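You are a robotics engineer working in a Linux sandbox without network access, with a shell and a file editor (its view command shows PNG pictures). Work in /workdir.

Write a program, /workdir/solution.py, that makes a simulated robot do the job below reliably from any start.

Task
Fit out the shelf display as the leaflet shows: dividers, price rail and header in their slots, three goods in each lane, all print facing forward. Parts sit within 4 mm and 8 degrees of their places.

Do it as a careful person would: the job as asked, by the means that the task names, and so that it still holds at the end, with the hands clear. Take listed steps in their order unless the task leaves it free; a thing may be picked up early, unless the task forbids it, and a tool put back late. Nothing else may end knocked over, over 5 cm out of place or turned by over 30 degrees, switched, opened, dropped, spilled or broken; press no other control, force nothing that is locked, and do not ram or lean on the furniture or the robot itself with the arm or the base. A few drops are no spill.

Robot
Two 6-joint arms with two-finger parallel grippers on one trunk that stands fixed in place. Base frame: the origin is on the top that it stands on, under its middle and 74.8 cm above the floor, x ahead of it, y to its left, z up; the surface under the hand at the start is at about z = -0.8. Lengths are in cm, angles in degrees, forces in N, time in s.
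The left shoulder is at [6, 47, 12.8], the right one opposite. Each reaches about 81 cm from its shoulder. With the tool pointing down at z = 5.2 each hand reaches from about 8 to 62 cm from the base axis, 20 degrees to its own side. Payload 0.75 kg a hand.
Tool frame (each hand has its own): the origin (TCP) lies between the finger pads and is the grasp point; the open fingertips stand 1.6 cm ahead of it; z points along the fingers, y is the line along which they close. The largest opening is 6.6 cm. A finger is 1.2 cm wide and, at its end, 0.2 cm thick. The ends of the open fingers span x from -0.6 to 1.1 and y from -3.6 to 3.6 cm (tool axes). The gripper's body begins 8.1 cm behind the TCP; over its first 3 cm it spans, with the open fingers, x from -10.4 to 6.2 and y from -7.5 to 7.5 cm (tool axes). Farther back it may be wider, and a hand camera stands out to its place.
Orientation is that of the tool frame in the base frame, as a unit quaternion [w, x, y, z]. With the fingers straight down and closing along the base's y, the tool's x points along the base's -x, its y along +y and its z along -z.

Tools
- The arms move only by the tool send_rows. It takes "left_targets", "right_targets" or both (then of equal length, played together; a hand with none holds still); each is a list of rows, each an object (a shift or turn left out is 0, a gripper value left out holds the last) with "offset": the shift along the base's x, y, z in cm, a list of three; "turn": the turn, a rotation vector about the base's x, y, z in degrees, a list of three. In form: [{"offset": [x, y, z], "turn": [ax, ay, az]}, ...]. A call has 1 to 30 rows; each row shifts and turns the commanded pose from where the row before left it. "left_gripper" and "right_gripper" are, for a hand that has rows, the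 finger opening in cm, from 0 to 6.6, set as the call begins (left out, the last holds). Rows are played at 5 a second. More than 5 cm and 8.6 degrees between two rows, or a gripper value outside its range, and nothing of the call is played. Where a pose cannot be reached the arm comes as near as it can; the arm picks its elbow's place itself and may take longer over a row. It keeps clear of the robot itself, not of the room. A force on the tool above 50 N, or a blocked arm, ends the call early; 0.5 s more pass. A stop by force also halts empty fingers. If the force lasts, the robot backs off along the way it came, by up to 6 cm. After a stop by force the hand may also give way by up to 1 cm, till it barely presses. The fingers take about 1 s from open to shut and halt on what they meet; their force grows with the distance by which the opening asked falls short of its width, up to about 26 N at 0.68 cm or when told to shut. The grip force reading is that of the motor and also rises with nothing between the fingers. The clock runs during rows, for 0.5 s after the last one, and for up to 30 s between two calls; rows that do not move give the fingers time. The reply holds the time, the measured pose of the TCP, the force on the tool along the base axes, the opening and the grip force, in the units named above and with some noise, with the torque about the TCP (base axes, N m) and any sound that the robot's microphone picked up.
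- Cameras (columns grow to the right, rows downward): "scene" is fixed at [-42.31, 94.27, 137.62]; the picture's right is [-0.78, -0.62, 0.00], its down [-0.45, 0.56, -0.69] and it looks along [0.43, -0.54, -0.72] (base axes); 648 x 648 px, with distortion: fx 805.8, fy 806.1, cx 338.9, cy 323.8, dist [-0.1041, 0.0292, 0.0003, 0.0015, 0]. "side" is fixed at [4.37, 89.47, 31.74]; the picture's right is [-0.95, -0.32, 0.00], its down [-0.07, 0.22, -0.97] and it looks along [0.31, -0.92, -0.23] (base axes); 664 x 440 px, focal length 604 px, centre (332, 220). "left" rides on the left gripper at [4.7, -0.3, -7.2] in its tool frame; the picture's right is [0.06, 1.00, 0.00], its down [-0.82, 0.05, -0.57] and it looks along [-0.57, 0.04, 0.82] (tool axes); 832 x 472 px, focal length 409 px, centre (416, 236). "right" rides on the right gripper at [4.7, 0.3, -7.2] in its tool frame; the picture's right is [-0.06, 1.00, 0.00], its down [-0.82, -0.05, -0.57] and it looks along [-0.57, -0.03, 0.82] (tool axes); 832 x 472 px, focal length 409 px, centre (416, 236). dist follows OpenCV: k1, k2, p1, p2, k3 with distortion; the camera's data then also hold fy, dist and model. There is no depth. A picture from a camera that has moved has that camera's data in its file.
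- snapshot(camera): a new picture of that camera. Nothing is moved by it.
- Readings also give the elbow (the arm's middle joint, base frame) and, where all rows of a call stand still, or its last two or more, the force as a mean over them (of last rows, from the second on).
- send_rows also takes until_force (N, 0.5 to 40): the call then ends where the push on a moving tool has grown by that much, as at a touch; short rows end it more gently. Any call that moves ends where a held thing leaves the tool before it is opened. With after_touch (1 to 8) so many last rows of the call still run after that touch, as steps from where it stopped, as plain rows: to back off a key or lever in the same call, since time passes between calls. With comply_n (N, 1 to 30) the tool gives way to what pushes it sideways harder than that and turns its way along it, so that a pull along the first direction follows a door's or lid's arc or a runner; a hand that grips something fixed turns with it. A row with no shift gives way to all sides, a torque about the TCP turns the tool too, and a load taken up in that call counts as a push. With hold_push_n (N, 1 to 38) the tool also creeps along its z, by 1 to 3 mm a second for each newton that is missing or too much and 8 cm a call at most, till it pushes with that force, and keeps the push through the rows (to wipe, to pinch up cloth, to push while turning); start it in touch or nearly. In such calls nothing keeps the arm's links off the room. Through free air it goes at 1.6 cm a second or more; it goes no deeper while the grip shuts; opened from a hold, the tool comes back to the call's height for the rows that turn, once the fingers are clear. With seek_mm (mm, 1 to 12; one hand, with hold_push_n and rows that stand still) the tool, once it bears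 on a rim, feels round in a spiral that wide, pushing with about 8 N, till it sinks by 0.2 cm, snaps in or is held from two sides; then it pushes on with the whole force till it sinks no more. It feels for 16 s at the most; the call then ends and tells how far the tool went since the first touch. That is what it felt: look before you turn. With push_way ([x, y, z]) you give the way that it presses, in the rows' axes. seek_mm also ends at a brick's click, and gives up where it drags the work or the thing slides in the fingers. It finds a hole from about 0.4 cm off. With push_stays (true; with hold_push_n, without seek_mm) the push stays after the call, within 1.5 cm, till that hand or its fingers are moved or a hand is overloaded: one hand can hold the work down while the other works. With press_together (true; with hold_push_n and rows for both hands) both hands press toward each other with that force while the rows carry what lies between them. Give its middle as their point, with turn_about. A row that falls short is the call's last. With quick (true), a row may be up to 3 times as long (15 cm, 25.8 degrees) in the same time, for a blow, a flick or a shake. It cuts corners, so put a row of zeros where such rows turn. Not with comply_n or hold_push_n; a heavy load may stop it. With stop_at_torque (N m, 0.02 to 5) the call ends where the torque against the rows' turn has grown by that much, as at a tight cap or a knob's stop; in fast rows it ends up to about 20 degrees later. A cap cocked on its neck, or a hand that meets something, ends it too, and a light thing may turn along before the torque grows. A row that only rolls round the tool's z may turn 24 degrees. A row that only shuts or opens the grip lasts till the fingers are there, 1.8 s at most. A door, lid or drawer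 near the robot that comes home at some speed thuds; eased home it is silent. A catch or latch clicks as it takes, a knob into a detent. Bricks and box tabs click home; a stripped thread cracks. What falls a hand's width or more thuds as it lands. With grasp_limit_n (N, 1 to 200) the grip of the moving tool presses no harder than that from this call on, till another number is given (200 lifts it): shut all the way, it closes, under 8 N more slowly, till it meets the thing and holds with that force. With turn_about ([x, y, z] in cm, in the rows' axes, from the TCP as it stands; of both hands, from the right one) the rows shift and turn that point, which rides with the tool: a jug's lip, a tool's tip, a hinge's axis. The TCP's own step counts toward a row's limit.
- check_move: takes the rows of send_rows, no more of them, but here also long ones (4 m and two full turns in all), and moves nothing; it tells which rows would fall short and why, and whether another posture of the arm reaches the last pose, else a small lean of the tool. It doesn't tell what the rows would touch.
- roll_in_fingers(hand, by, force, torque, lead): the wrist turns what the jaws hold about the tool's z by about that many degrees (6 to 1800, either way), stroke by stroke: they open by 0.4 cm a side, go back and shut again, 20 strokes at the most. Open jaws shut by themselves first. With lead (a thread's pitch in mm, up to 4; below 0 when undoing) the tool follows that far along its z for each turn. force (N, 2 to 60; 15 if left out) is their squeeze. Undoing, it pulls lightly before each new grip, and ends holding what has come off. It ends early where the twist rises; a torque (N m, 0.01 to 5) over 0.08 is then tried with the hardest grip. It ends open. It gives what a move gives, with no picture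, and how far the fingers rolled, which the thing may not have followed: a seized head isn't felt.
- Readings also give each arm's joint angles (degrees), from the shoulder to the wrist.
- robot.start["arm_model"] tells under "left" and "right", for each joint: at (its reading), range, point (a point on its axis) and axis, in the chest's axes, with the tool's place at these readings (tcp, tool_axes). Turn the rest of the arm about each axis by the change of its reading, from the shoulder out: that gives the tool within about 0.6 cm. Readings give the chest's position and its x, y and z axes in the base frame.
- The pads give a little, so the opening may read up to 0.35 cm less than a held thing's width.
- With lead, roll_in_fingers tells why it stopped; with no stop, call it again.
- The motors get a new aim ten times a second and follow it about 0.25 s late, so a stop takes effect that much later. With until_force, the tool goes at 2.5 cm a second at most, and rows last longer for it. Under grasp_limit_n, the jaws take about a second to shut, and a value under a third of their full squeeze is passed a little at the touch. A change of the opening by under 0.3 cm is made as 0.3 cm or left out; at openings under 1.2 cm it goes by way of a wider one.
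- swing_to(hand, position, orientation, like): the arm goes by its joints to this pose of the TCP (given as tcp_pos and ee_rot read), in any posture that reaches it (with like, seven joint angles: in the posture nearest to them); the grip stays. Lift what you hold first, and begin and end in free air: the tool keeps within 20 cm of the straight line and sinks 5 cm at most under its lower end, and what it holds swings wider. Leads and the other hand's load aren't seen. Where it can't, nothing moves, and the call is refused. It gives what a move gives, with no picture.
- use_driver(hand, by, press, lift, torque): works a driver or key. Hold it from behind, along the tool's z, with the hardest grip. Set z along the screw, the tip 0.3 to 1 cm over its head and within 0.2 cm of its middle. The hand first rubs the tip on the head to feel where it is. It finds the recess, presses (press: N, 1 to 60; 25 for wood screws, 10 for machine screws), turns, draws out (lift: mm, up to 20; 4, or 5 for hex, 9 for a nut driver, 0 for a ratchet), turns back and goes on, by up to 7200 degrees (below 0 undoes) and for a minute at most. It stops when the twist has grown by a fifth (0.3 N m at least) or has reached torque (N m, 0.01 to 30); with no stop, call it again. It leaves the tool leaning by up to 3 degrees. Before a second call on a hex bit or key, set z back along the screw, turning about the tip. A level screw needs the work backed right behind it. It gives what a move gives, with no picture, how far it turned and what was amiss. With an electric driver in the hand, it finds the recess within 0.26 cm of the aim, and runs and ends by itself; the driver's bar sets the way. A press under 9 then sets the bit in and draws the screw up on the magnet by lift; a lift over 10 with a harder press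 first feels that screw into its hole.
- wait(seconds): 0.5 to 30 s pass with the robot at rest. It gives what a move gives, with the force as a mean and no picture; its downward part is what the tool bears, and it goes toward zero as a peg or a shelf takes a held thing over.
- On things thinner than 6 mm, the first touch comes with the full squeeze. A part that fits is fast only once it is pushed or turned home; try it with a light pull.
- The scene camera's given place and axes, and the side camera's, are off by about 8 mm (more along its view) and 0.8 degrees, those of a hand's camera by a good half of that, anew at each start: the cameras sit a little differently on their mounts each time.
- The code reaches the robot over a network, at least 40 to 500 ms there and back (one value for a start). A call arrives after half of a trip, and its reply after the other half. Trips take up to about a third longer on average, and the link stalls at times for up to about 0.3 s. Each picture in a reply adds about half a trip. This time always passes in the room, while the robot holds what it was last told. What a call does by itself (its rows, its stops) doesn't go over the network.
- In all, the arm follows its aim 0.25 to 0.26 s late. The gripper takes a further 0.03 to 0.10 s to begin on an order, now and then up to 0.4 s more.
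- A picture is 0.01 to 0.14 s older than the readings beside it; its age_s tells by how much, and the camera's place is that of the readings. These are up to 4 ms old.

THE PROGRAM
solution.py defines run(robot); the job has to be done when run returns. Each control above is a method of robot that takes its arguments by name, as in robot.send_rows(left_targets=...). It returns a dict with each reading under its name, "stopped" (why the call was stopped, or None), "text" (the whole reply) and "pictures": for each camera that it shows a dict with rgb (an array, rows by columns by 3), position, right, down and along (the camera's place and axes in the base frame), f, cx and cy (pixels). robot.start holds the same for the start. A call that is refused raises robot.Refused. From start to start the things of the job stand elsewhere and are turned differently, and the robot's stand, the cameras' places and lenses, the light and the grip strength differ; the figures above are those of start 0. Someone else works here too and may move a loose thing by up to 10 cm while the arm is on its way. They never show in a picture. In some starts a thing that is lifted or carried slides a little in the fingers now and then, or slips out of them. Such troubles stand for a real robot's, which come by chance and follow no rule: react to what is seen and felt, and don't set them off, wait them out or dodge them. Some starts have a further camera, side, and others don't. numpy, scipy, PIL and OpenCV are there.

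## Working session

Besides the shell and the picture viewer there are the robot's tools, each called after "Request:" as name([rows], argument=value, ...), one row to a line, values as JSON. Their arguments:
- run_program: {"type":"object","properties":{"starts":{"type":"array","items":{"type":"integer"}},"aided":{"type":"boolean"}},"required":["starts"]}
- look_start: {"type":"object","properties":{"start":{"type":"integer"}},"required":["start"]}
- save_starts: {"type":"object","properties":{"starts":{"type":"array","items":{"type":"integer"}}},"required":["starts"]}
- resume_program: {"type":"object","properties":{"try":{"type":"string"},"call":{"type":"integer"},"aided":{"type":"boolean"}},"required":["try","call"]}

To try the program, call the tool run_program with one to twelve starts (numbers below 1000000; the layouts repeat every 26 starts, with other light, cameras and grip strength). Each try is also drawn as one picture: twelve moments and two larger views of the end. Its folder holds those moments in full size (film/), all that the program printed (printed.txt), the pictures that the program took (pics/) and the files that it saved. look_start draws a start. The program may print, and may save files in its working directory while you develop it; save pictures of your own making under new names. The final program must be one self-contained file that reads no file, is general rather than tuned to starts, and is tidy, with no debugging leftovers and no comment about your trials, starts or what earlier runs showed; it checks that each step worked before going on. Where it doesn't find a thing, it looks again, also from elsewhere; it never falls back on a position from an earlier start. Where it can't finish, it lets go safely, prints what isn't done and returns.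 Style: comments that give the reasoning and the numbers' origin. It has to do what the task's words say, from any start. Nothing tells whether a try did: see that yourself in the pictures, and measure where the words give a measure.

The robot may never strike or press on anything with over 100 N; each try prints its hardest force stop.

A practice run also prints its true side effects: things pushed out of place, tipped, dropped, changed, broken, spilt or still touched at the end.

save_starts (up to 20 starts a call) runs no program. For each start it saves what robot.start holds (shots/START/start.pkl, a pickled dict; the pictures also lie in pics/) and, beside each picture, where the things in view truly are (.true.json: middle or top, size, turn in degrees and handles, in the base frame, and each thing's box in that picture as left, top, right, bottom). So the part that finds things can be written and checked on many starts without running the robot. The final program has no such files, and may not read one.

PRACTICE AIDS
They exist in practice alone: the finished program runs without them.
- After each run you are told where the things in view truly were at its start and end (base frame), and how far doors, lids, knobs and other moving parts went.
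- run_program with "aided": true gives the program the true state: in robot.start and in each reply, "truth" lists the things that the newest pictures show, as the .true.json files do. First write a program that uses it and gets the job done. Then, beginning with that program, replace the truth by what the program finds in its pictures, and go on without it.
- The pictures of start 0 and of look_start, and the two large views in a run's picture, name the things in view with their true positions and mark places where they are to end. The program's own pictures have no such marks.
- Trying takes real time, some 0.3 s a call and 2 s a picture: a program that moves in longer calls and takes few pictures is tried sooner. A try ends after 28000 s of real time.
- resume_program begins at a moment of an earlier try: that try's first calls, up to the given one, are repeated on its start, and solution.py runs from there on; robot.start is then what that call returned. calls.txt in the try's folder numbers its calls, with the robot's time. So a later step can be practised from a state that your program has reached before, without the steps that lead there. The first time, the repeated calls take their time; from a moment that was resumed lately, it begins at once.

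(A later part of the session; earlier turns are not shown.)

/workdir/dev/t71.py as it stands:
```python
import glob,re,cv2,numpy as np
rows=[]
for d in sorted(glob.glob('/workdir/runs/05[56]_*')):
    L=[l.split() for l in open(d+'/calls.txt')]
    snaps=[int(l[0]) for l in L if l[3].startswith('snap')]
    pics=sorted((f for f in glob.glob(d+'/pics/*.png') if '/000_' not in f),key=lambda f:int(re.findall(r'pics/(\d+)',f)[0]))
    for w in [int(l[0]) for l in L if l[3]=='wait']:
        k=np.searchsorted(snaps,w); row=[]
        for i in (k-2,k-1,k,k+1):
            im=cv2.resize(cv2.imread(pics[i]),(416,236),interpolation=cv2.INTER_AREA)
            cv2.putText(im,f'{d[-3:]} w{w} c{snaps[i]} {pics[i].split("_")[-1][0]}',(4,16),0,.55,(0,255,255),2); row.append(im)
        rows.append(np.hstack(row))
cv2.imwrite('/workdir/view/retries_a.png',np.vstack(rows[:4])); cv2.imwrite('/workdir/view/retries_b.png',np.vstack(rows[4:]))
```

View /workdir/view/retries_a.png

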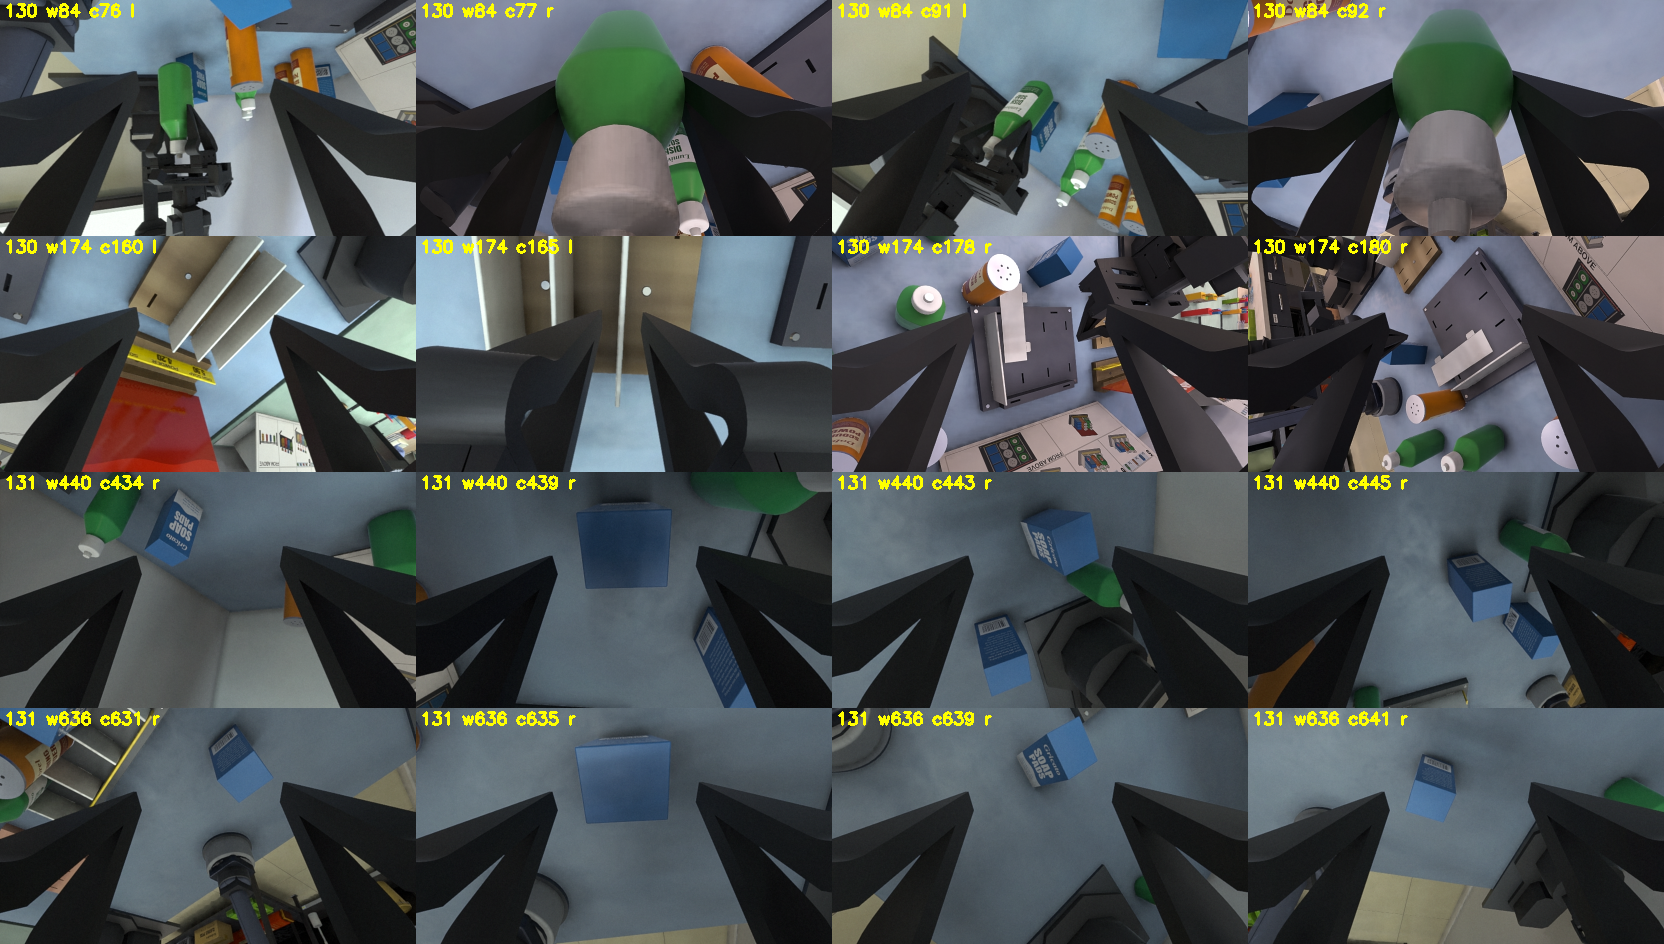

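View /workdir/view/retries_b.png

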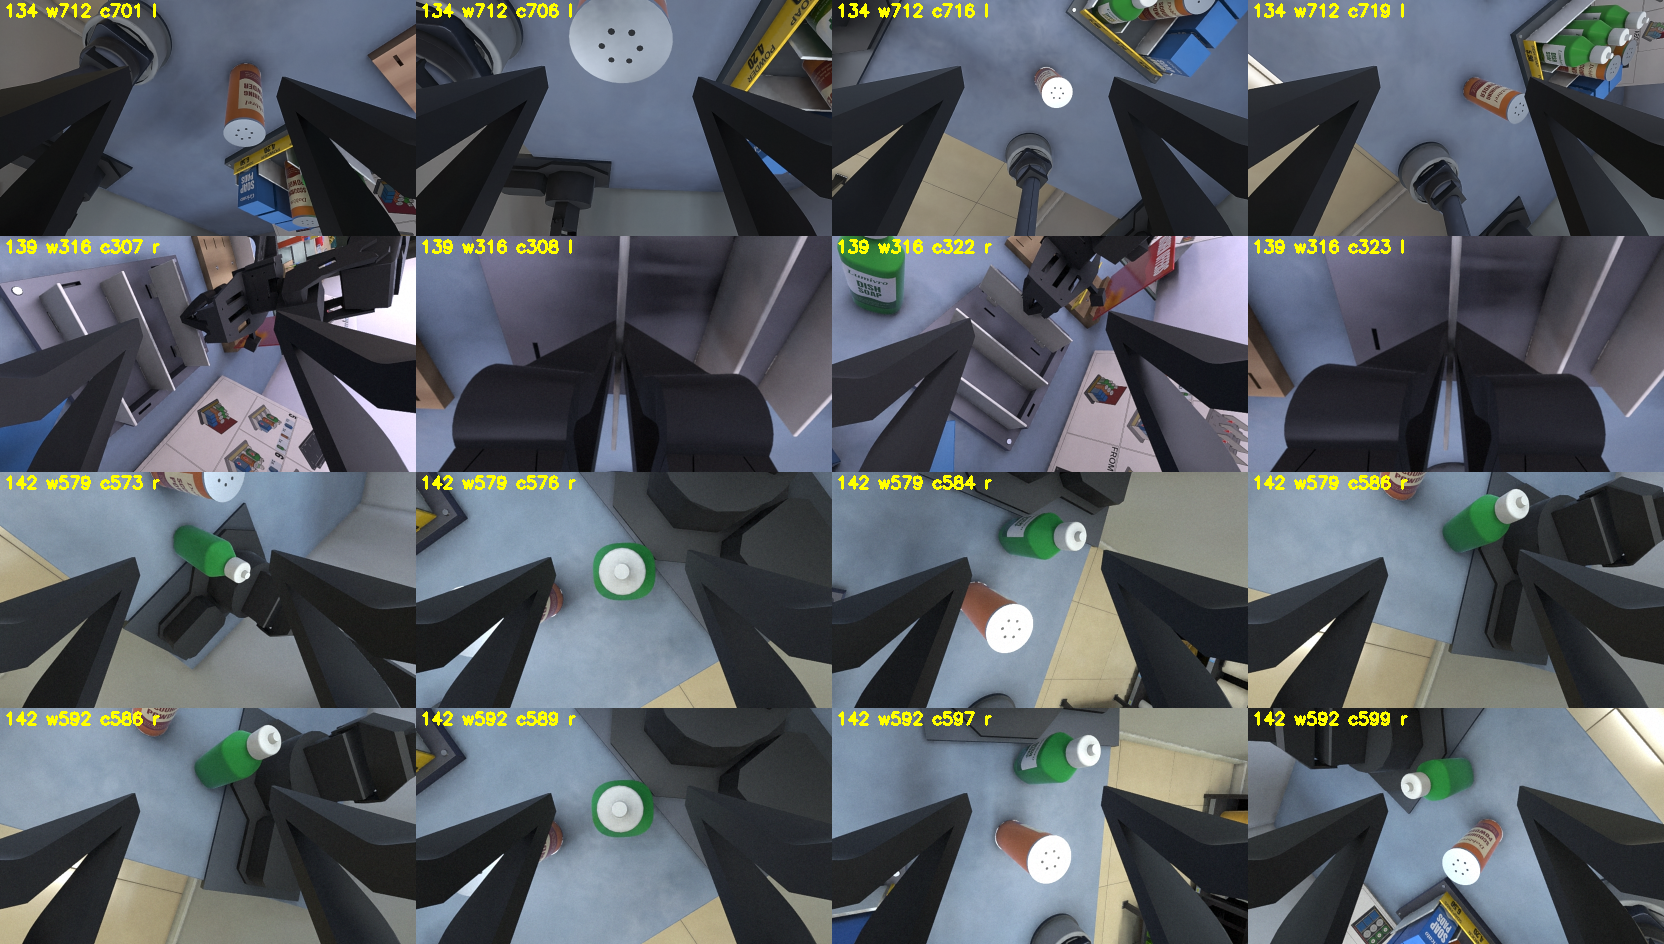

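Request:
run_program(starts=[140,141,143,144,145,146,147,148,149,150,151,152])

```text
start 140: the program ran to its end; ended at 1849 s after 796 calls; force stops 0; side effects: none; picture: runs/057_start140/film.png
truly, at the start (base frame, cm): shelf divider middle [23.3, 33.5, 3.0], turned 9.0 degrees; shelf divider middle [23.9, 29.7, 3.0], turned 9.0 degrees; shelf divider middle [24.5, 26.0, 3.0], turned 9.0 degrees; shelf divider middle [25.0, 22.2, 3.0], turned 9.0 degrees; price rail middle [36.8, 29.7, 2.0], turned -81.0 degrees; header board middle [41.3, 30.4, 9.7], turned -81.0 degrees; dish soap bottle middle [44.6, -36.5, 6.4], turned 26.0 degrees; dish soap bottle middle [19.9, -9.2, 6.4], turned 48.0 degrees; dish soap bottle middle [33.7, -18.4, 6.4], turned -81.0 degrees; scouring powder can middle [11.1, 0.8, 5.3], turned 79.0 degrees; scouring powder can middle [21.9, -18.2, 5.3], turned -165.0 degrees; scouring powder can middle [48.9, -49.9, 5.3], turned -166.0 degrees; soap pad box middle [33.5, -37.0, 4.4], turned 20.0 degrees; soap pad box middle [54.3, -28.0, 4.4], turned -142.0 degrees; soap pad box middle [42.2, -20.4, 4.4], turned -20.0 degrees; leaflet middle [59.2, 0.8, 13.4], turned -81.0 degrees
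truly, at the end (base frame, cm): shelf divider middle [32.5, 9.3, 3.0], turned 9.0 degrees; shelf divider middle [35.3, -9.3, 3.0], turned 8.0 degrees; shelf divider middle [33.5, 3.1, 3.0], turned 8.0 degrees; shelf divider middle [34.4, -3.2, 3.0], turned 9.0 degrees; price rail middle [26.3, -1.1, 2.0], turned -81.0 degrees; header board middle [42.2, 1.2, 9.7], turned -81.0 degrees; dish soap bottle middle [28.2, 5.5, 7.9], turned -80.0 degrees; dish soap bottle middle [37.8, 6.8, 7.9], turned -76.0 degrees; dish soap bottle middle [33.1, 6.3, 7.9], turned -81.0 degrees; scouring powder can middle [29.1, -0.7, 6.9], turned -81.0 degrees; scouring powder can middle [38.7, 0.7, 6.9], turned -81.0 degrees; scouring powder can middle [34.0, 0.0, 6.9], turned -81.0 degrees; soap pad box middle [30.2, -7.0, 5.9], turned -82.0 degrees; soap pad box middle [35.0, -6.2, 5.9], turned -81.0 degrees; soap pad box middle [39.7, -5.4, 5.9], turned -82.0 degrees
The display is fitted out.

start 141: the program ran to its end; ended at 1980 s after 825 calls; force stops 0; side effects: none; picture: runs/057_start141/film.png
truly, at the start (base frame, cm): shelf divider middle [19.5, 36.3, 3.4], turned 12.0 degrees; shelf divider middle [20.4, 32.4, 3.4], turned 12.0 degrees; shelf divider middle [21.2, 28.4, 3.4], turned 12.0 degrees; shelf divider middle [22.0, 24.5, 3.4], turned 12.0 degrees; price rail middle [33.1, 33.0, 2.3], turned -78.0 degrees; header board middle [37.8, 34.0, 10.5], turned -78.0 degrees; dish soap bottle middle [34.9, -39.6, 7.0], turned 18.0 degrees; dish soap bottle middle [40.4, -46.0, 7.0], turned -93.0 degrees; dish soap bottle middle [45.3, -25.2, 7.0], turned 33.0 degrees; scouring powder can middle [7.4, -10.9, 5.9], turned 97.0 degrees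; scouring powder can middle [24.4, -29.5, 5.9], turned -159.0 degrees; scouring powder can middle [42.7, -13.2, 5.9], turned 38.0 degrees; soap pad box middle [17.8, -3.3, 4.9], turned -151.0 degrees; soap pad box middle [23.2, -19.9, 4.9], turned -97.0 degrees; soap pad box middle [59.9, -28.3, 4.9], turned 124.0 degrees; leaflet middle [56.4, 5.0, 12.8], turned -79.0 degrees
truly, at the end (base frame, cm): shelf divider middle [30.2, 12.9, 3.4], turned 12.0 degrees; shelf divider middle [31.5, 6.4, 3.4], turned 12.0 degrees; shelf divider middle [34.3, -6.5, 3.4], turned 12.0 degrees; shelf divider middle [32.9, -0.1, 3.4], turned 12.0 degrees; price rail middle [24.2, 1.5, 2.3], turned -78.0 degrees; header board middle [40.8, 5.0, 10.5], turned -78.0 degrees; dish soap bottle middle [25.8, 8.5, 8.6], turned -77.0 degrees; dish soap bottle middle [30.8, 9.6, 8.6], turned -77.0 degrees; dish soap bottle middle [35.8, 10.7, 8.6], turned -78.0 degrees; scouring powder can middle [32.2, 3.1, 7.5], turned -77.0 degrees; scouring powder can middle [37.3, 4.3, 7.5], turned -78.0 degrees; scouring powder can middle [27.1, 2.2, 7.5], turned -78.0 degrees; soap pad box middle [33.7, -3.4, 6.5], turned -79.0 degrees; soap pad box middle [38.7, -2.2, 6.5], turned -78.0 degrees; soap pad box middle [28.6, -4.5, 6.5], turned -78.0 degrees; leaflet middle [56.4, 5.0, 12.8], turned -79.0 degrees
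The display is fitted out.

start 143: the program ran to its end; ended at 2039 s after 777 calls; force stops 0; side effects: none; picture: runs/057_start143/film.png
truly, at the start (base frame, cm): shelf divider middle [26.8, 33.3, 2.6], turned 2.0 degrees; shelf divider middle [27.0, 29.4, 2.6], turned 2.0 degrees; shelf divider middle [27.1, 25.6, 2.6], turned 2.0 degrees; shelf divider middle [27.3, 21.7, 2.6], turned 2.0 degrees; price rail middle [39.7, 28.0, 1.5], turned -88.0 degrees; header board middle [44.4, 28.2, 9.4], turned -88.0 degrees; dish soap bottle middle [21.8, -12.0, 6.0], turned -123.0 degrees; dish soap bottle middle [55.6, -32.2, 6.0], turned -6.0 degrees; dish soap bottle middle [25.6, -20.1, 6.0], turned 12.0 degrees; scouring powder can middle [30.4, -28.9, 4.9], turned 45.0 degrees; scouring powder can middle [6.4, -23.8, 4.9], turned 134.0 degrees; scouring powder can middle [45.1, -39.7, 4.9], turned -93.0 degrees; soap pad box middle [21.5, -32.5, 4.0], turned -141.0 degrees; soap pad box middle [22.1, -46.5, 4.0], turned -46.0 degrees; soap pad box middle [44.2, -48.2, 4.0], turned 57.0 degrees; leaflet middle [58.6, -3.6, 12.6], turned -90.0 degrees
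truly, at the end (base frame, cm): shelf divider middle [33.4, 8.3, 2.6], turned 3.0 degrees; shelf divider middle [33.6, 1.9, 2.6], turned 2.0 degrees; shelf divider middle [34.0, -4.5, 2.6], turned 2.0 degrees; shelf divider middle [34.2, -10.8, 2.6], turned 2.0 degrees; price rail middle [26.0, -1.6, 1.5], turned -88.0 degrees; header board middle [42.0, -0.9, 9.4], turned -88.0 degrees; dish soap bottle middle [38.4, 5.2, 7.5], turned -87.0 degrees; dish soap bottle middle [33.6, 5.2, 7.5], turned -88.0 degrees; dish soap bottle middle [28.6, 5.0, 7.5], turned -87.0 degrees; scouring powder can middle [28.9, -1.6, 6.5], turned -87.0 degrees; scouring powder can middle [33.8, -1.1, 6.5], turned -88.0 degrees; scouring powder can middle [38.8, -0.9, 6.5], turned -88.0 degrees; soap pad box middle [29.1, -7.8, 5.5], turned -88.0 degrees; soap pad box middle [39.1, -7.5, 5.5], turned -88.0 degrees; soap pad box middle [34.2, -7.6, 5.5], turned -87.0 degrees; leaflet middle [58.6, -3.6, 12.6], turned -90.0 degrees
The display is fitted out.

start 144: the program ran to its end; ended at 1941 s after 798 calls; force stops 0; side effects: none; picture: runs/057_start144/film.png
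truly, at the start (base frame, cm): shelf divider middle [30.6, 28.4, 2.9], turned 1.0 degrees; shelf divider middle [30.7, 24.4, 2.9], turned 1.0 degrees; shelf divider middle [30.8, 20.5, 2.9], turned 1.0 degrees; shelf divider middle [30.9, 16.5, 2.9], turned 1.0 degrees; price rail middle [43.4, 22.7, 1.8], turned -89.0 degrees; header board middle [48.1, 22.8, 9.9], turned -89.0 degrees; dish soap bottle middle [45.8, -30.3, 6.5], turned -153.0 degrees; dish soap bottle middle [19.9, -44.0, 6.5], turned 90.0 degrees; dish soap bottle middle [42.9, -50.7, 6.5], turned 13.0 degrees; scouring powder can middle [5.2, -30.1, 5.4], turned -101.0 degrees; scouring powder can middle [34.5, -34.4, 5.4], turned 22.0 degrees; scouring powder can middle [15.5, -18.2, 5.4], turned -161.0 degrees; soap pad box middle [24.5, -8.2, 4.4], turned -7.0 degrees; soap pad box middle [19.6, -29.5, 4.4], turned 2.0 degrees; soap pad box middle [33.1, -46.0, 4.4], turned 136.0 degrees; leaflet middle [61.9, -9.0, 13.7], turned -89.0 degrees
truly, at the end (base frame, cm): shelf divider middle [36.6, 3.3, 2.9], turned 1.0 degrees; shelf divider middle [36.9, -9.7, 2.9], turned 1.0 degrees; shelf divider middle [37.0, -16.2, 2.9], turned 1.0 degrees; shelf divider middle [36.8, -3.2, 2.9], turned 1.0 degrees; price rail middle [28.8, -6.6, 1.8], turned -89.0 degrees; header board middle [45.2, -6.3, 9.9], turned -89.0 degrees; dish soap bottle middle [36.7, 0.1, 8.0], turned -89.0 degrees; dish soap bottle middle [31.7, 0.1, 8.0], turned -89.0 degrees; dish soap bottle middle [41.7, 0.2, 8.0], turned -89.0 degrees; scouring powder can middle [31.9, -6.5, 7.0], turned -88.0 degrees; scouring powder can middle [42.0, -6.3, 7.0], turned -89.0 degrees; scouring powder can middle [36.9, -6.5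, 7.0], turned -88.0 degrees; soap pad box middle [31.8, -13.0, 6.0], turned -89.0 degrees; soap pad box middle [42.1, -12.9, 6.0], turned -89.0 degrees; soap pad box middle [36.9, -13.0, 6.0], turned -89.0 degrees; leaflet middle [61.9, -9.0, 13.7], turned -89.0 degrees
The display is fitted out.

start 145: the program ran to its end; ended at 2107 s after 903 calls; force stops 0; side effects: none; picture: runs/057_start145/film.png
truly, at the start (base frame, cm): shelf divider middle [23.8, 36.7, 2.9], turned 9.0 degrees; shelf divider middle [24.5, 32.5, 2.9], turned 9.0 degrees; shelf divider middle [25.1, 28.2, 2.9], turned 9.0 degrees; shelf divider middle [25.8, 24.0, 2.9], turned 9.0 degrees; price rail middle [37.1, 32.3, 1.7], turned -81.0 degrees; header board middle [42.2, 33.0, 10.5], turned -81.0 degrees; dish soap bottle middle [44.4, -16.6, 6.7], turned 12.0 degrees; dish soap bottle middle [9.9, -32.2, 6.7], turned 37.0 degrees; dish soap bottle middle [12.9, -5.8, 6.7], turned 171.0 degrees; scouring powder can middle [50.9, -31.9, 5.5], turned 166.0 degrees; scouring powder can middle [37.3, -43.7, 5.5], turned -138.0 degrees; scouring powder can middle [35.9, -18.8, 5.5], turned -64.0 degrees; soap pad box middle [36.1, -29.7, 4.5], turned -93.0 degrees; soap pad box middle [57.5, -42.8, 4.5], turned -164.0 degrees; soap pad box middle [14.9, -16.8, 4.5], turned 131.0 degrees; leaflet middle [58.3, 2.0, 12.0], turned -82.0 degrees
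truly, at the end (base frame, cm): shelf divider middle [33.1, 13.0, 2.9], turned 9.0 degrees; shelf divider middle [34.2, 6.1, 2.9], turned 9.0 degrees; shelf divider middle [35.3, -1.0, 2.9], turned 9.0 degrees; shelf divider middle [36.4, -8.0, 2.9], turned 9.0 degrees; price rail middle [26.1, 1.3, 1.7], turned -81.0 degrees; header board middle [44.0, 4.0, 10.5], turned -81.0 degrees; dish soap bottle middle [33.6, 9.6, 8.4], turned -86.0 degrees; dish soap bottle middle [28.2, 8.5, 8.4], turned -82.0 degrees; dish soap bottle middle [39.1, 10.3, 8.4], turned -82.0 degrees; scouring powder can middle [29.3, 1.7, 7.3], turned -81.0 degrees; scouring powder can middle [34.9, 2.6, 7.3], turned -82.0 degrees; scouring powder can middle [40.2, 3.4, 7.3], turned -81.0 degrees; soap pad box middle [41.3, -3.8, 6.2], turned -82.0 degrees; soap pad box middle [35.8, -4.5, 6.2], turned -81.0 degrees; soap pad box middle [30.5, -5.2, 6.2], turned -81.0 degrees
The display is fitted out.

start 146: the program ran to its end; ended at 2196 s after 792 calls; force stops 0; side effects: none; picture: runs/057_start146/film.png
truly, at the start (base frame, cm): shelf divider middle [23.1, 36.3, 2.8], turned 10.0 degrees; shelf divider middle [23.7, 32.5, 2.8], turned 10.0 degrees; shelf divider middle [24.4, 28.7, 2.8], turned 10.0 degrees; shelf divider middle [25.1, 24.9, 2.8], turned 10.0 degrees; price rail middle [36.6, 32.8, 1.7], turned -80.0 degrees; header board middle [41.1, 33.6, 9.6], turned -80.0 degrees; dish soap bottle middle [16.8, 2.8, 6.2], turned -61.0 degrees; dish soap bottle middle [13.2, -10.6, 6.2], turned -2.0 degrees; dish soap bottle middle [42.3, -13.7, 6.2], turned 94.0 degrees; scouring powder can middle [20.9, -39.8, 5.2], turned 144.0 degrees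; scouring powder can middle [38.7, -35.9, 5.2], turned 150.0 degrees; scouring powder can middle [60.5, -25.9, 5.2], turned -25.0 degrees; soap pad box middle [31.2, -18.3, 4.2], turned -64.0 degrees; soap pad box middle [45.3, -20.7, 4.2], turned 98.0 degrees; soap pad box middle [21.3, -7.4, 4.2], turned -30.0 degrees; leaflet middle [59.8, 4.5, 13.7], turned -80.0 degrees
truly, at the end (base frame, cm): shelf divider middle [33.0, 12.4, 2.8], turned 10.0 degrees; shelf divider middle [36.3, -6.4, 2.8], turned 10.0 degrees; shelf divider middle [34.1, 6.2, 2.8], turned 10.0 degrees; shelf divider middle [35.2, -0.1, 2.8], turned 10.0 degrees; price rail middle [26.9, 1.7, 1.7], turned -80.0 degrees; header board middle [42.7, 4.4, 9.6], turned -80.0 degrees; dish soap bottle middle [38.5, 10.0, 7.8], turned -80.0 degrees; dish soap bottle middle [28.5, 8.5, 7.8], turned -80.0 degrees; dish soap bottle middle [33.5, 9.4, 7.8], turned -79.0 degrees; scouring powder can middle [34.6, 3.0, 6.7], turned -79.0 degrees; scouring powder can middle [39.6, 3.8, 6.7], turned -80.0 degrees; scouring powder can middle [29.7, 2.3, 6.7], turned -80.0 degrees; soap pad box middle [35.7, -3.3, 5.8], turned -80.0 degrees; soap pad box middle [31.0, -4.3, 5.8], turned -80.0 degrees; soap pad box middle [40.7, -2.5, 5.8], turned -80.0 degrees
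The display is fitted out.

start 147: the program ran to its end; ended at 1773 s after 775 calls; force stops 0; side effects: none; picture: runs/057_start147/film.png
truly, at the start (base frame, cm): shelf divider middle [34.6, 23.2, 3.2], turned -13.0 degrees; shelf divider middle [33.7, 19.5, 3.2], turned -13.0 degrees; shelf divider middle [32.9, 15.7, 3.2], turned -13.0 degrees; shelf divider middle [32.0, 12.0, 3.2], turned -13.0 degrees; price rail middle [45.7, 14.7, 2.2], turned -103.0 degrees; header board middle [50.2, 13.7, 10.0], turned -103.0 degrees; dish soap bottle middle [17.5, -14.2, 6.7], turned 96.0 degrees; dish soap bottle middle [27.1, -32.8, 6.7], turned -134.0 degrees; dish soap bottle middle [-2.1, -18.2, 6.7], turned -157.0 degrees; scouring powder can middle [17.9, -22.4, 5.6], turned 163.0 degrees; scouring powder can middle [12.3, -58.7, 5.6], turned 131.0 degrees; scouring powder can middle [-4.6, -28.3, 5.6], turned 60.0 degrees; soap pad box middle [20.3, 0.2, 4.6], turned 67.0 degrees; soap pad box middle [47.0, -41.2, 4.6], turned -75.0 degrees; soap pad box middle [38.5, -58.3, 4.6], turned 85.0 degrees; leaflet middle [57.5, -16.2, 13.0], turned -103.0 degrees
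truly, at the end (base frame, cm): shelf divider middle [31.4, -15.0, 3.2], turned -13.0 degrees; shelf divider middle [34.3, -2.7, 3.2], turned -13.0 degrees; shelf divider middle [32.8, -8.8, 3.2], turned -13.0 degrees; shelf divider middle [30.0, -21.1, 3.2], turned -13.0 degrees; price rail middle [24.5, -10.2, 2.2], turned -103.0 degrees; header board middle [39.9, -13.6, 10.0], turned -103.0 degrees; dish soap bottle middle [33.5, -5.7, 8.2], turned -104.0 degrees; dish soap bottle middle [38.4, -6.8, 8.2], turned -104.0 degrees; dish soap bottle middle [28.6, -4.7, 8.2], turned -102.0 degrees; scouring powder can middle [36.9, -13.0, 7.1], turned -103.0 degrees; scouring powder can middle [27.2, -10.7, 7.1], turned -104.0 degrees; scouring powder can middle [32.0, -11.9, 7.1], turned -102.0 degrees; soap pad box middle [25.8, -16.9, 6.2], turned -102.0 degrees; soap pad box middle [35.3, -19.2, 6.2], turned -103.0 degrees; soap pad box middle [30.5, -18.1, 6.2], turned -103.0 degrees; leaflet middle [57.5, -16.2, 13.0], turned -103.0 degrees
The display is fitted out.

start 148: the program ran to its end; ended at 2546 s after 1155 calls; force stops 0; side effects: none; picture: runs/057_start148/film.png
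truly, at the start (base frame, cm): shelf divider middle [26.7, 36.0, 3.3], turned 8.0 degrees; shelf divider middle [27.2, 32.2, 3.3], turned 8.0 degrees; shelf divider middle [27.7, 28.5, 3.3], turned 8.0 degrees; shelf divider middle [28.3, 24.7, 3.3], turned 8.0 degrees; price rail middle [40.0, 32.2, 2.3], turned -82.0 degrees; header board middle [44.6, 32.8, 10.1], turned -82.0 degrees; dish soap bottle middle [35.4, -47.8, 6.7], turned 124.0 degrees; dish soap bottle middle [37.1, -29.1, 6.7], turned 165.0 degrees; dish soap bottle middle [22.8, 5.2, 6.7], turned 18.0 degrees; scouring powder can middle [35.2, -21.8, 5.7], turned -167.0 degrees; scouring powder can middle [44.4, -16.3, 5.7], turned -137.0 degrees; scouring powder can middle [25.0, -11.2, 5.7], turned 31.0 degrees; soap pad box middle [13.7, -3.6, 4.7], turned 116.0 degrees; soap pad box middle [11.0, -15.2, 4.7], turned -103.0 degrees; soap pad box middle [43.0, -39.3, 4.7], turned 91.0 degrees; leaflet middle [60.1, -1.9, 13.9], turned -83.0 degrees
truly, at the end (base frame, cm): shelf divider middle [35.7, 11.8, 3.3], turned 8.0 degrees; shelf divider middle [36.6, 5.5, 3.3], turned 8.0 degrees; shelf divider middle [38.4, -6.9, 3.3], turned 8.0 degrees; shelf divider middle [37.5, -0.7, 3.3], turned 8.0 degrees; price rail middle [29.3, 1.3, 2.3], turned -82.0 degrees; header board middle [44.8, 3.5, 10.1], turned -82.0 degrees; dish soap bottle middle [36.1, 8.5, 8.2], turned -80.0 degrees; dish soap bottle middle [31.2, 7.8, 8.2], turned -85.0 degrees; dish soap bottle middle [40.9, 9.5, 8.2], turned -82.0 degrees; scouring powder can middle [32.3, 1.7, 7.2], turned -81.0 degrees; scouring powder can middle [36.9, 2.4, 7.2], turned -81.0 degrees; scouring powder can middle [41.8, 3.0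, 7.2], turned -81.0 degrees; soap pad box middle [33.1, -4.3, 6.2], turned -84.0 degrees; soap pad box middle [42.6, -3.0, 6.2], turned -82.0 degrees; soap pad box middle [37.7, -3.7, 6.2], turned -82.0 degrees; leaflet middle [60.1, -1.9, 13.9], turned -83.0 degrees
The display is fitted out.

start 149: the program ran to its end; ended at 2361 s after 951 calls; force stops 0; side effects: none; picture: runs/057_start149/film.png
truly, at the start (base frame, cm): shelf divider middle [28.1, 33.6, 3.1], turned 3.0 degrees; shelf divider middle [28.3, 29.5, 3.1], turned 3.0 degrees; shelf divider middle [28.6, 25.3, 3.1], turned 3.0 degrees; shelf divider middle [28.8, 21.2, 3.1], turned 3.0 degrees; price rail middle [40.9, 28.1, 2.0], turned -87.0 degrees; header board middle [45.9, 28.4, 10.5], turned -87.0 degrees; dish soap bottle middle [22.7, -30.9, 6.8], turned -127.0 degrees; dish soap bottle middle [21.7, -20.9, 6.8], turned 136.0 degrees; dish soap bottle middle [17.2, 2.0, 6.8], turned -127.0 degrees; scouring powder can middle [44.1, -23.1, 5.7], turned 87.0 degrees; scouring powder can middle [43.8, -32.0, 5.7], turned -131.0 degrees; scouring powder can middle [23.2, -12.5, 5.7], turned 117.0 degrees; soap pad box middle [23.6, -41.7, 4.6], turned 87.0 degrees; soap pad box middle [57.3, -30.8, 4.6], turned -3.0 degrees; soap pad box middle [37.4, -47.7, 4.6], turned -18.0 degrees; leaflet middle [59.1, -3.5, 11.7], turned -84.0 degrees
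truly, at the end (base frame, cm): shelf divider middle [35.0, 9.0, 3.1], turned 3.0 degrees; shelf divider middle [35.4, 2.1, 3.1], turned 3.0 degrees; shelf divider middle [35.8, -4.7, 3.1], turned 3.0 degrees; shelf divider middle [36.2, -11.5, 3.1], turned 3.0 degrees; price rail middle [27.2, -1.7, 2.0], turned -87.0 degrees; header board middle [44.5, -0.7, 10.5], turned -87.0 degrees; dish soap bottle middle [29.9, 5.5, 8.5], turned -87.0 degrees; dish soap bottle middle [35.2, 5.7, 8.5], turned -88.0 degrees; dish soap bottle middle [40.6, 5.9, 8.5], turned -86.0 degrees; scouring powder can middle [30.3, -1.7, 7.4], turned -89.0 degrees; scouring powder can middle [40.7, -1.0, 7.4], turned -87.0 degrees; scouring powder can middle [35.4, -1.2, 7.4], turned -88.0 degrees; soap pad box middle [36.0, -8.1, 6.3], turned -86.0 degrees; soap pad box middle [30.6, -8.4, 6.3], turned -87.0 degrees; soap pad box middle [41.3, -7.7, 6.3], turned -86.0 degrees; leaflet middle [59.1, -3.5, 11.7], turned -84.0 degrees
The display is fitted out.

start 150: the program ran to its end; ended at 1878 s after 783 calls; force stops 0; side effects: none; picture: runs/057_start150/film.png
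truly, at the start (base frame, cm): shelf divider middle [26.3, 29.8, 2.7], turned -3.0 degrees; shelf divider middle [26.1, 26.0, 2.7], turned -3.0 degrees; shelf divider middle [26.0, 22.2, 2.7], turned -3.0 degrees; shelf divider middle [25.8, 18.3, 2.7], turned -3.0 degrees; price rail middle [38.8, 23.4, 1.7], turned -93.0 degrees; header board middle [43.3, 23.2, 9.4], turned -93.0 degrees; dish soap bottle middle [46.6, -52.8, 6.1], turned 104.0 degrees; dish soap bottle middle [15.2, -31.8, 6.1], turned -54.0 degrees; dish soap bottle middle [37.0, -32.6, 6.1], turned -136.0 degrees; scouring powder can middle [15.5, -11.2, 5.1], turned -115.0 degrees; scouring powder can middle [20.0, -23.6, 5.1], turned 52.0 degrees; scouring powder can middle [46.2, -42.9, 5.1], turned 43.0 degrees; soap pad box middle [38.0, -20.2, 4.1], turned -9.0 degrees; soap pad box middle [30.5, -20.4, 4.1], turned 2.0 degrees; soap pad box middle [26.8, -37.2, 4.1], turned -124.0 degrees; leaflet middle [54.3, -13.2, 13.2], turned -91.0 degrees
truly, at the end (base frame, cm): shelf divider middle [30.6, 4.2, 2.7], turned -3.0 degrees; shelf divider middle [30.0, -8.4, 2.7], turned -3.0 degrees; shelf divider middle [30.3, -2.0, 2.7], turned -3.0 degrees; shelf divider middle [29.7, -14.6, 2.7], turned -3.0 degrees; price rail middle [22.5, -4.8, 1.7], turned -93.0 degrees; header board middle [38.3, -5.6, 9.4], turned -93.0 degrees; dish soap bottle middle [30.4, 1.0, 7.6], turned -93.0 degrees; dish soap bottle middle [25.6, 1.4, 7.6], turned -93.0 degrees; dish soap bottle middle [35.4, 0.8, 7.6], turned -94.0 degrees; scouring powder can middle [35.1, -5.5, 6.6], turned -93.0 degrees; scouring powder can middle [30.2, -5.3, 6.6], turned -94.0 degrees; scouring powder can middle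 [25.4, -5.0, 6.6], turned -93.0 degrees; soap pad box middle [34.6, -11.7, 5.6], turned -93.0 degrees; soap pad box middle [29.8, -11.4, 5.6], turned -92.0 degrees; soap pad box middle [25.0, -11.3, 5.6], turned -93.0 degrees; leaflet middle [54.3, -13.2, 13.2], turned -91.0 degrees
The display is fitted out.

start 151: the program ran to its end; ended at 1873 s after 812 calls; force stops 0; side effects: none; picture: runs/057_start151/film.png
truly, at the start (base frame, cm): shelf divider middle [34.9, 29.9, 3.0], turned -5.0 degrees; shelf divider middle [34.6, 25.7, 3.0], turned -5.0 degrees; shelf divider middle [34.3, 21.6, 3.0], turned -5.0 degrees; shelf divider middle [33.9, 17.5, 3.0], turned -5.0 degrees; price rail middle [46.9, 22.7, 1.9], turned -95.0 degrees; header board middle [51.9, 22.3, 10.4], turned -95.0 degrees; dish soap bottle middle [28.8, -55.1, 6.7], turned -174.0 degrees; dish soap bottle middle [29.2, -23.0, 6.7], turned -1.0 degrees; dish soap bottle middle [46.2, -27.8, 6.7], turned 39.0 degrees; scouring powder can middle [22.0, 5.4, 5.6], turned -108.0 degrees; scouring powder can middle [25.1, -36.5, 5.6], turned 83.0 degrees; scouring powder can middle [34.6, -32.5, 5.6], turned -80.0 degrees; soap pad box middle [18.3, -15.8, 4.5], turned -108.0 degrees; soap pad box middle [61.5, -35.7, 4.5], turned 63.0 degrees; soap pad box middle [46.9, -43.3, 4.5], turned -77.0 degrees; leaflet middle [63.5, -2.6, 12.6], turned -96.0 degrees
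truly, at the end (base frame, cm): shelf divider middle [37.3, -9.1, 3.0], turned -4.0 degrees; shelf divider middle [38.5, 4.6, 3.0], turned -5.0 degrees; shelf divider middle [36.8, -15.9, 3.0], turned -5.0 degrees; shelf divider middle [37.9, -2.2, 3.0], turned -4.0 degrees; price rail middle [29.2, -5.0, 1.9], turned -95.0 degrees; header board middle [46.4, -6.4, 10.4], turned -94.0 degrees; dish soap bottle middle [32.9, 1.7, 8.4], turned -94.0 degrees; dish soap bottle middle [43.6, 0.9, 8.4], turned -94.0 degrees; dish soap bottle middle [38.2, 1.2, 8.4], turned -94.0 degrees; scouring powder can middle [43.1, -6.1, 7.2], turned -94.0 degrees; scouring powder can middle [37.7, -5.6, 7.2], turned -95.0 degrees; scouring powder can middle [32.4, -5.2, 7.2], turned -94.0 degrees; soap pad box middle [37.2, -12.5, 6.2], turned -95.0 degrees; soap pad box middle [31.7, -12.1, 6.2], turned -93.0 degrees; soap pad box middle [42.4, -12.9, 6.2], turned -95.0 degrees; leaflet middle [63.5, -2.6, 12.6], turned -96.0 degrees
The display is fitted out.

start 152: the program ran to its end; ended at 1777 s after 800 calls; force stops 0; side effects: none; picture: runs/057_start152/film.png
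truly, at the start (base frame, cm): shelf divider middle [35.9, 23.3, 2.9], turned -7.0 degrees; shelf divider middle [35.5, 19.5, 2.9], turned -7.0 degrees; shelf divider middle [35.0, 15.8, 2.9], turned -7.0 degrees; shelf divider middle [34.6, 12.1, 2.9], turned -7.0 degrees; price rail middle [47.9, 16.2, 1.9], turned -97.0 degrees; header board middle [52.4, 15.7, 9.5], turned -97.0 degrees; dish soap bottle middle [41.9, -45.7, 6.2], turned -4.0 degrees; dish soap bottle middle [36.2, -37.9, 6.2], turned -147.0 degrees; dish soap bottle middle [21.3, -49.4, 6.2], turned 172.0 degrees; scouring powder can middle [21.8, -17.4, 5.2], turned -121.0 degrees; scouring powder can middle [14.4, -11.4, 5.2], turned 21.0 degrees; scouring powder can middle [55.2, -48.6, 5.2], turned 128.0 degrees; soap pad box middle [27.4, -31.6, 4.3], turned -44.0 degrees; soap pad box middle [13.3, -31.1, 4.3], turned -76.0 degrees; soap pad box middle [43.5, -30.0, 4.3], turned -24.0 degrees; leaflet middle [61.8, -17.7, 13.3], turned -97.0 degrees
truly, at the end (base frame, cm): shelf divider middle [38.4, -2.6, 2.9], turned -7.0 degrees; shelf divider middle [36.2, -20.9, 2.9], turned -7.0 degrees; shelf divider middle [37.0, -14.8, 2.9], turned -7.0 degrees; shelf divider middle [37.7, -8.7, 2.9], turned -6.0 degrees; price rail middle [29.8, -10.8, 1.9], turned -97.0 degrees; header board middle [44.9, -12.7, 9.5], turned -97.0 degrees; dish soap bottle middle [33.3, -5.0, 7.7], turned -97.0 degrees; dish soap bottle middle [42.9, -6.1, 7.7], turned -98.0 degrees; dish soap bottle middle [38.0, -5.6, 7.7], turned -96.0 degrees; scouring powder can middle [37.2, -11.7, 6.7], turned -97.0 degrees; scouring powder can middle [42.0, -12.2, 6.7], turned -97.0 degrees; scouring powder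 can middle [32.5, -11.2, 6.7], turned -97.0 degrees; soap pad box middle [36.5, -17.8, 5.8], turned -97.0 degrees; soap pad box middle [31.9, -17.3, 5.8], turned -97.0 degrees; soap pad box middle [41.4, -18.5, 5.8], turned -97.0 degrees; leaflet middle [61.8, -17.7, 13.3], turned -97.0 degrees
The display is fitted out.
```

```bash
cd /workdir/dev; python3 ju.py <<'E'
140 32.5 9.3 3.0 9 35.3 -9.3 3.0 8 33.5 3.1 3.0 8 34.4 -3.2 3.0 9 26.3 -1.1 2.0 -81 42.2 1.2 9.7 -81 28.2 5.5 7.9 -80 37.8 6.8 7.9 -76 33.1 6.3 7.9 -81 29.1 -0.7 6.9 -81 38.7 0.7 6.9 -81 34.0 0.0 6.9 -81 30.2 -7.0 5.9 -82 35.0 -6.2 5.9 -81 39.7 -5.4 5.9 -82
141 30.2 12.9 3.4 12 31.5 6.4 3.4 12 34.3 -6.5 3.4 12 32.9 -0.1 3.4 12 24.2 1.5 2.3 -78 40.8 5.0 10.5 -78 25.8 8.5 8.6 -77 30.8 9.6 8.6 -77 35.8 10.7 8.6 -78 32.2 3.1 7.5 -77 37.3 4.3 7.5 -78 27.1 2.2 7.5 -78 33.7 -3.4 6.5 -79 38.7 -2.2 6.5 -78 28.6 -4.5 6.5 -78
143 33.4 8.3 2.6 3 33.6 1.9 2.6 2 34.0 -4.5 2.6 2 34.2 -10.8 2.6 2 26.0 -1.6 1.5 -88 42.0 -0.9 9.4 -88 38.4 5.2 7.5 -87 33.6 5.2 7.5 -88 28.6 5.0 7.5 -87 28.9 -1.6 6.5 -87 33.8 -1.1 6.5 -88 38.8 -0.9 6.5 -88 29.1 -7.8 5.5 -88 39.1 -7.5 5.5 -88 34.2 -7.6 5.5 -87
144 36.6 3.3 2.9 1 36.9 -9.7 2.9 1 37.0 -16.2 2.9 1 36.8 -3.2 2.9 1 28.8 -6.6 1.8 -89 45.2 -6.3 9.9 -89 36.7 0.1 8.0 -89 31.7 0.1 8.0 -89 41.7 0.2 8.0 -89 31.9 -6.5 7.0 -88 42.0 -6.3 7.0 -89 36.9 -6.5 7.0 -88 31.8 -13.0 6.0 -89 42.1 -12.9 6.0 -89 36.9 -13.0 6.0 -89
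145 33.1 13.0 2.9 9 34.2 6.1 2.9 9 35.3 -1.0 2.9 9 36.4 -8.0 2.9 9 26.1 1.3 1.7 -81 44.0 4.0 10.5 -81 33.6 9.6 8.4 -86 28.2 8.5 8.4 -82 39.1 10.3 8.4 -82 29.3 1.7 7.3 -81 34.9 2.6 7.3 -82 40.2 3.4 7.3 -81 41.3 -3.8 6.2 -82 35.8 -4.5 6.2 -81 30.5 -5.2 6.2 -81
146 33.0 12.4 2.8 10 36.3 -6.4 2.8 10 34.1 6.2 2.8 10 35.2 -0.1 2.8 10 26.9 1.7 1.7 -80 42.7 4.4 9.6 -80 38.5 10.0 7.8 -80 28.5 8.5 7.8 -80 33.5 9.4 7.8 -79 34.6 3.0 6.7 -79 39.6 3.8 6.7 -80 29.7 2.3 6.7 -80 35.7 -3.3 5.8 -80 31.0 -4.3 5.8 -80 40.7 -2.5 5.8 -80
147 31.4 -15.0 3.2 -13 34.3 -2.7 3.2 -13 32.8 -8.8 3.2 -13 30.0 -21.1 3.2 -13 24.5 -10.2 2.2 -103 39.9 -13.6 10.0 -103 33.5 -5.7 8.2 -104 38.4 -6.8 8.2 -104 28.6 -4.7 8.2 -102 36.9 -13.0 7.1 -103 27.2 -10.7 7.1 -104 32.0 -11.9 7.1 -102 25.8 -16.9 6.2 -102 35.3 -19.2 6.2 -103 30.5 -18.1 6.2 -103
148 35.7 11.8 3.3 8 36.6 5.5 3.3 8 38.4 -6.9 3.3 8 37.5 -0.7 3.3 8 29.3 1.3 2.3 -82 44.8 3.5 10.1 -82 36.1 8.5 8.2 -80 31.2 7.8 8.2 -85 40.9 9.5 8.2 -82 32.3 1.7 7.2 -81 36.9 2.4 7.2 -81 41.8 3.0 7.2 -81 33.1 -4.3 6.2 -84 42.6 -3.0 6.2 -82 37.7 -3.7 6.2 -82
149 35.0 9.0 3.1 3 35.4 2.1 3.1 3 35.8 -4.7 3.1 3 36.2 -11.5 3.1 3 27.2 -1.7 2.0 -87 44.5 -0.7 10.5 -87 29.9 5.5 8.5 -87 35.2 5.7 8.5 -88 40.6 5.9 8.5 -86 30.3 -1.7 7.4 -89 40.7 -1.0 7.4 -87 35.4 -1.2 7.4 -88 36.0 -8.1 6.3 -86 30.6 -8.4 6.3 -87 41.3 -7.7 6.3 -86
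150 30.6 4.2 2.7 -3 30.0 -8.4 2.7 -3 30.3 -2.0 2.7 -3 29.7 -14.6 2.7 -3 22.5 -4.8 1.7 -93 38.3 -5.6 9.4 -93 30.4 1.0 7.6 -93 25.6 1.4 7.6 -93 35.4 0.8 7.6 -94 35.1 -5.5 6.6 -93 30.2 -5.3 6.6 -94 25.4 -5.0 6.6 -93 34.6 -11.7 5.6 -93 29.8 -11.4 5.6 -92 25.0 -11.3 5.6 -93
151 37.3 -9.1 3.0 -4 38.5 4.6 3.0 -5 36.8 -15.9 3.0 -5 37.9 -2.2 3.0 -4 29.2 -5.0 1.9 -95 46.4 -6.4 10.4 -94 32.9 1.7 8.4 -94 43.6 0.9 8.4 -94 38.2 1.2 8.4 -94 43.1 -6.1 7.2 -94 37.7 -5.6 7.2 -95 32.4 -5.2 7.2 -94 37.2 -12.5 6.2 -95 31.7 -12.1 6.2 -93 42.4 -12.9 6.2 -95
152 38.4 -2.6 2.9 -7 36.2 -20.9 2.9 -7 37.0 -14.8 2.9 -7 37.7 -8.7 2.9 -6 29.8 -10.8 1.9 -97 44.9 -12.7 9.5 -97 33.3 -5.0 7.7 -97 42.9 -6.1 7.7 -98 38.0 -5.6 7.7 -96 37.2 -11.7 6.7 -97 42.0 -12.2 6.7 -97 32.5 -11.2 6.7 -97 36.5 -17.8 5.8 -97 31.9 -17.3 5.8 -97 41.4 -18.5 5.8 -97
E
for d in ../runs/057_*; do echo -n "${d: -3}: $(grep -n "wait" $d/calls.txt | cut -d: -f1 | tr '\n' ' '); "; done
sed -i "s/05\[56\]_/057_/; s/(416,236)/(312,177)/; s/^cv2.imwrite.*/cv2.imwrite('\/workdir\/view\/retries_c.png',np.vstack(rows))/" t71.py; python3 t71.py; cmp ../solution.py solution_v055.py && echo same
```

```text
140 scale 0.951 places 9 panels 2.7 mm goods [0.2 1.3 1.3 0.2 0.6 0.7 1.9 1.5 1. ] dz 0.5@9 turn 6@7
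141 scale 1.005 places 9 panels 2.3 mm goods [1.  0.8 0.9 0.9 0.6 1.2 1.4 0.7 1.3] dz 0.3@0 turn 1@12
143 scale 0.965 places 9 panels 0.8 mm goods [1.4 1.2 1.2 1.3 1.7 1.6 0.6 1.1 1.3] dz 0.4@0 turn 1@0
144 scale 0.986 places 9 panels 0.5 mm goods [0.4 1.6 0.7 1.5 1.4 1.  1.  1.1 0.6] dz 1.1@4 turn 1@9
145 scale 1.082 places 9 panels 1.6 mm goods [0.7 2.8 1.8 0.4 1.5 0.5 1.7 0.5 1.9] dz 0.7@6 turn 5@6
146 scale 0.965 places 9 panels 0.4 mm goods [1.6 1.8 1.1 0.4 1.1 1.4 0.5 2.5 1.4] dz 0.7@4 turn 1@8
147 scale 0.953 places 9 panels 1.5 mm goods [0.7 1.8 0.9 0.7 1.6 0.8 1.3 1.9 2.1] dz 0.9@0 turn 1@6
148 scale 0.954 places 9 panels 2.7 mm goods [1.5 1.8 1.8 1.1 1.4 1.3 2.2 2.2 2.6] dz 0.8@5 turn 3@7
149 scale 1.039 places 9 panels 0.9 mm goods [2.2 1.  0.7 1.4 2.4 2.1 0.1 0.9 0.9] dz 0.5@0 turn 2@9
150 scale 0.952 places 9 panels 0.7 mm goods [1.1 0.8 0.6 0.9 1.1 1.2 1.4 0.9 0.7] dz 0.5@4 turn 1@8
151 scale 1.040 places 9 panels 0.4 mm goods [0.9 1.9 0.3 1.7 1.1 1.1 1.5 0.5 0.5] dz 0.4@5 turn 2@13
152 scale 0.931 places 9 panels 2.7 mm goods [0.7 1.6 0.6 1.2 1.3 0.7 0.8 0.8 1.2] dz 0.3@12 turn 1@7
140: ; 141: ; 143: 656 ; 144: 502 ; 145: 381 635 ; 146: ; 147: 711 ; 148: 984 ; 149: 274 ; 150: 150 ; 151: 391 625 ; 152: ; same
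```

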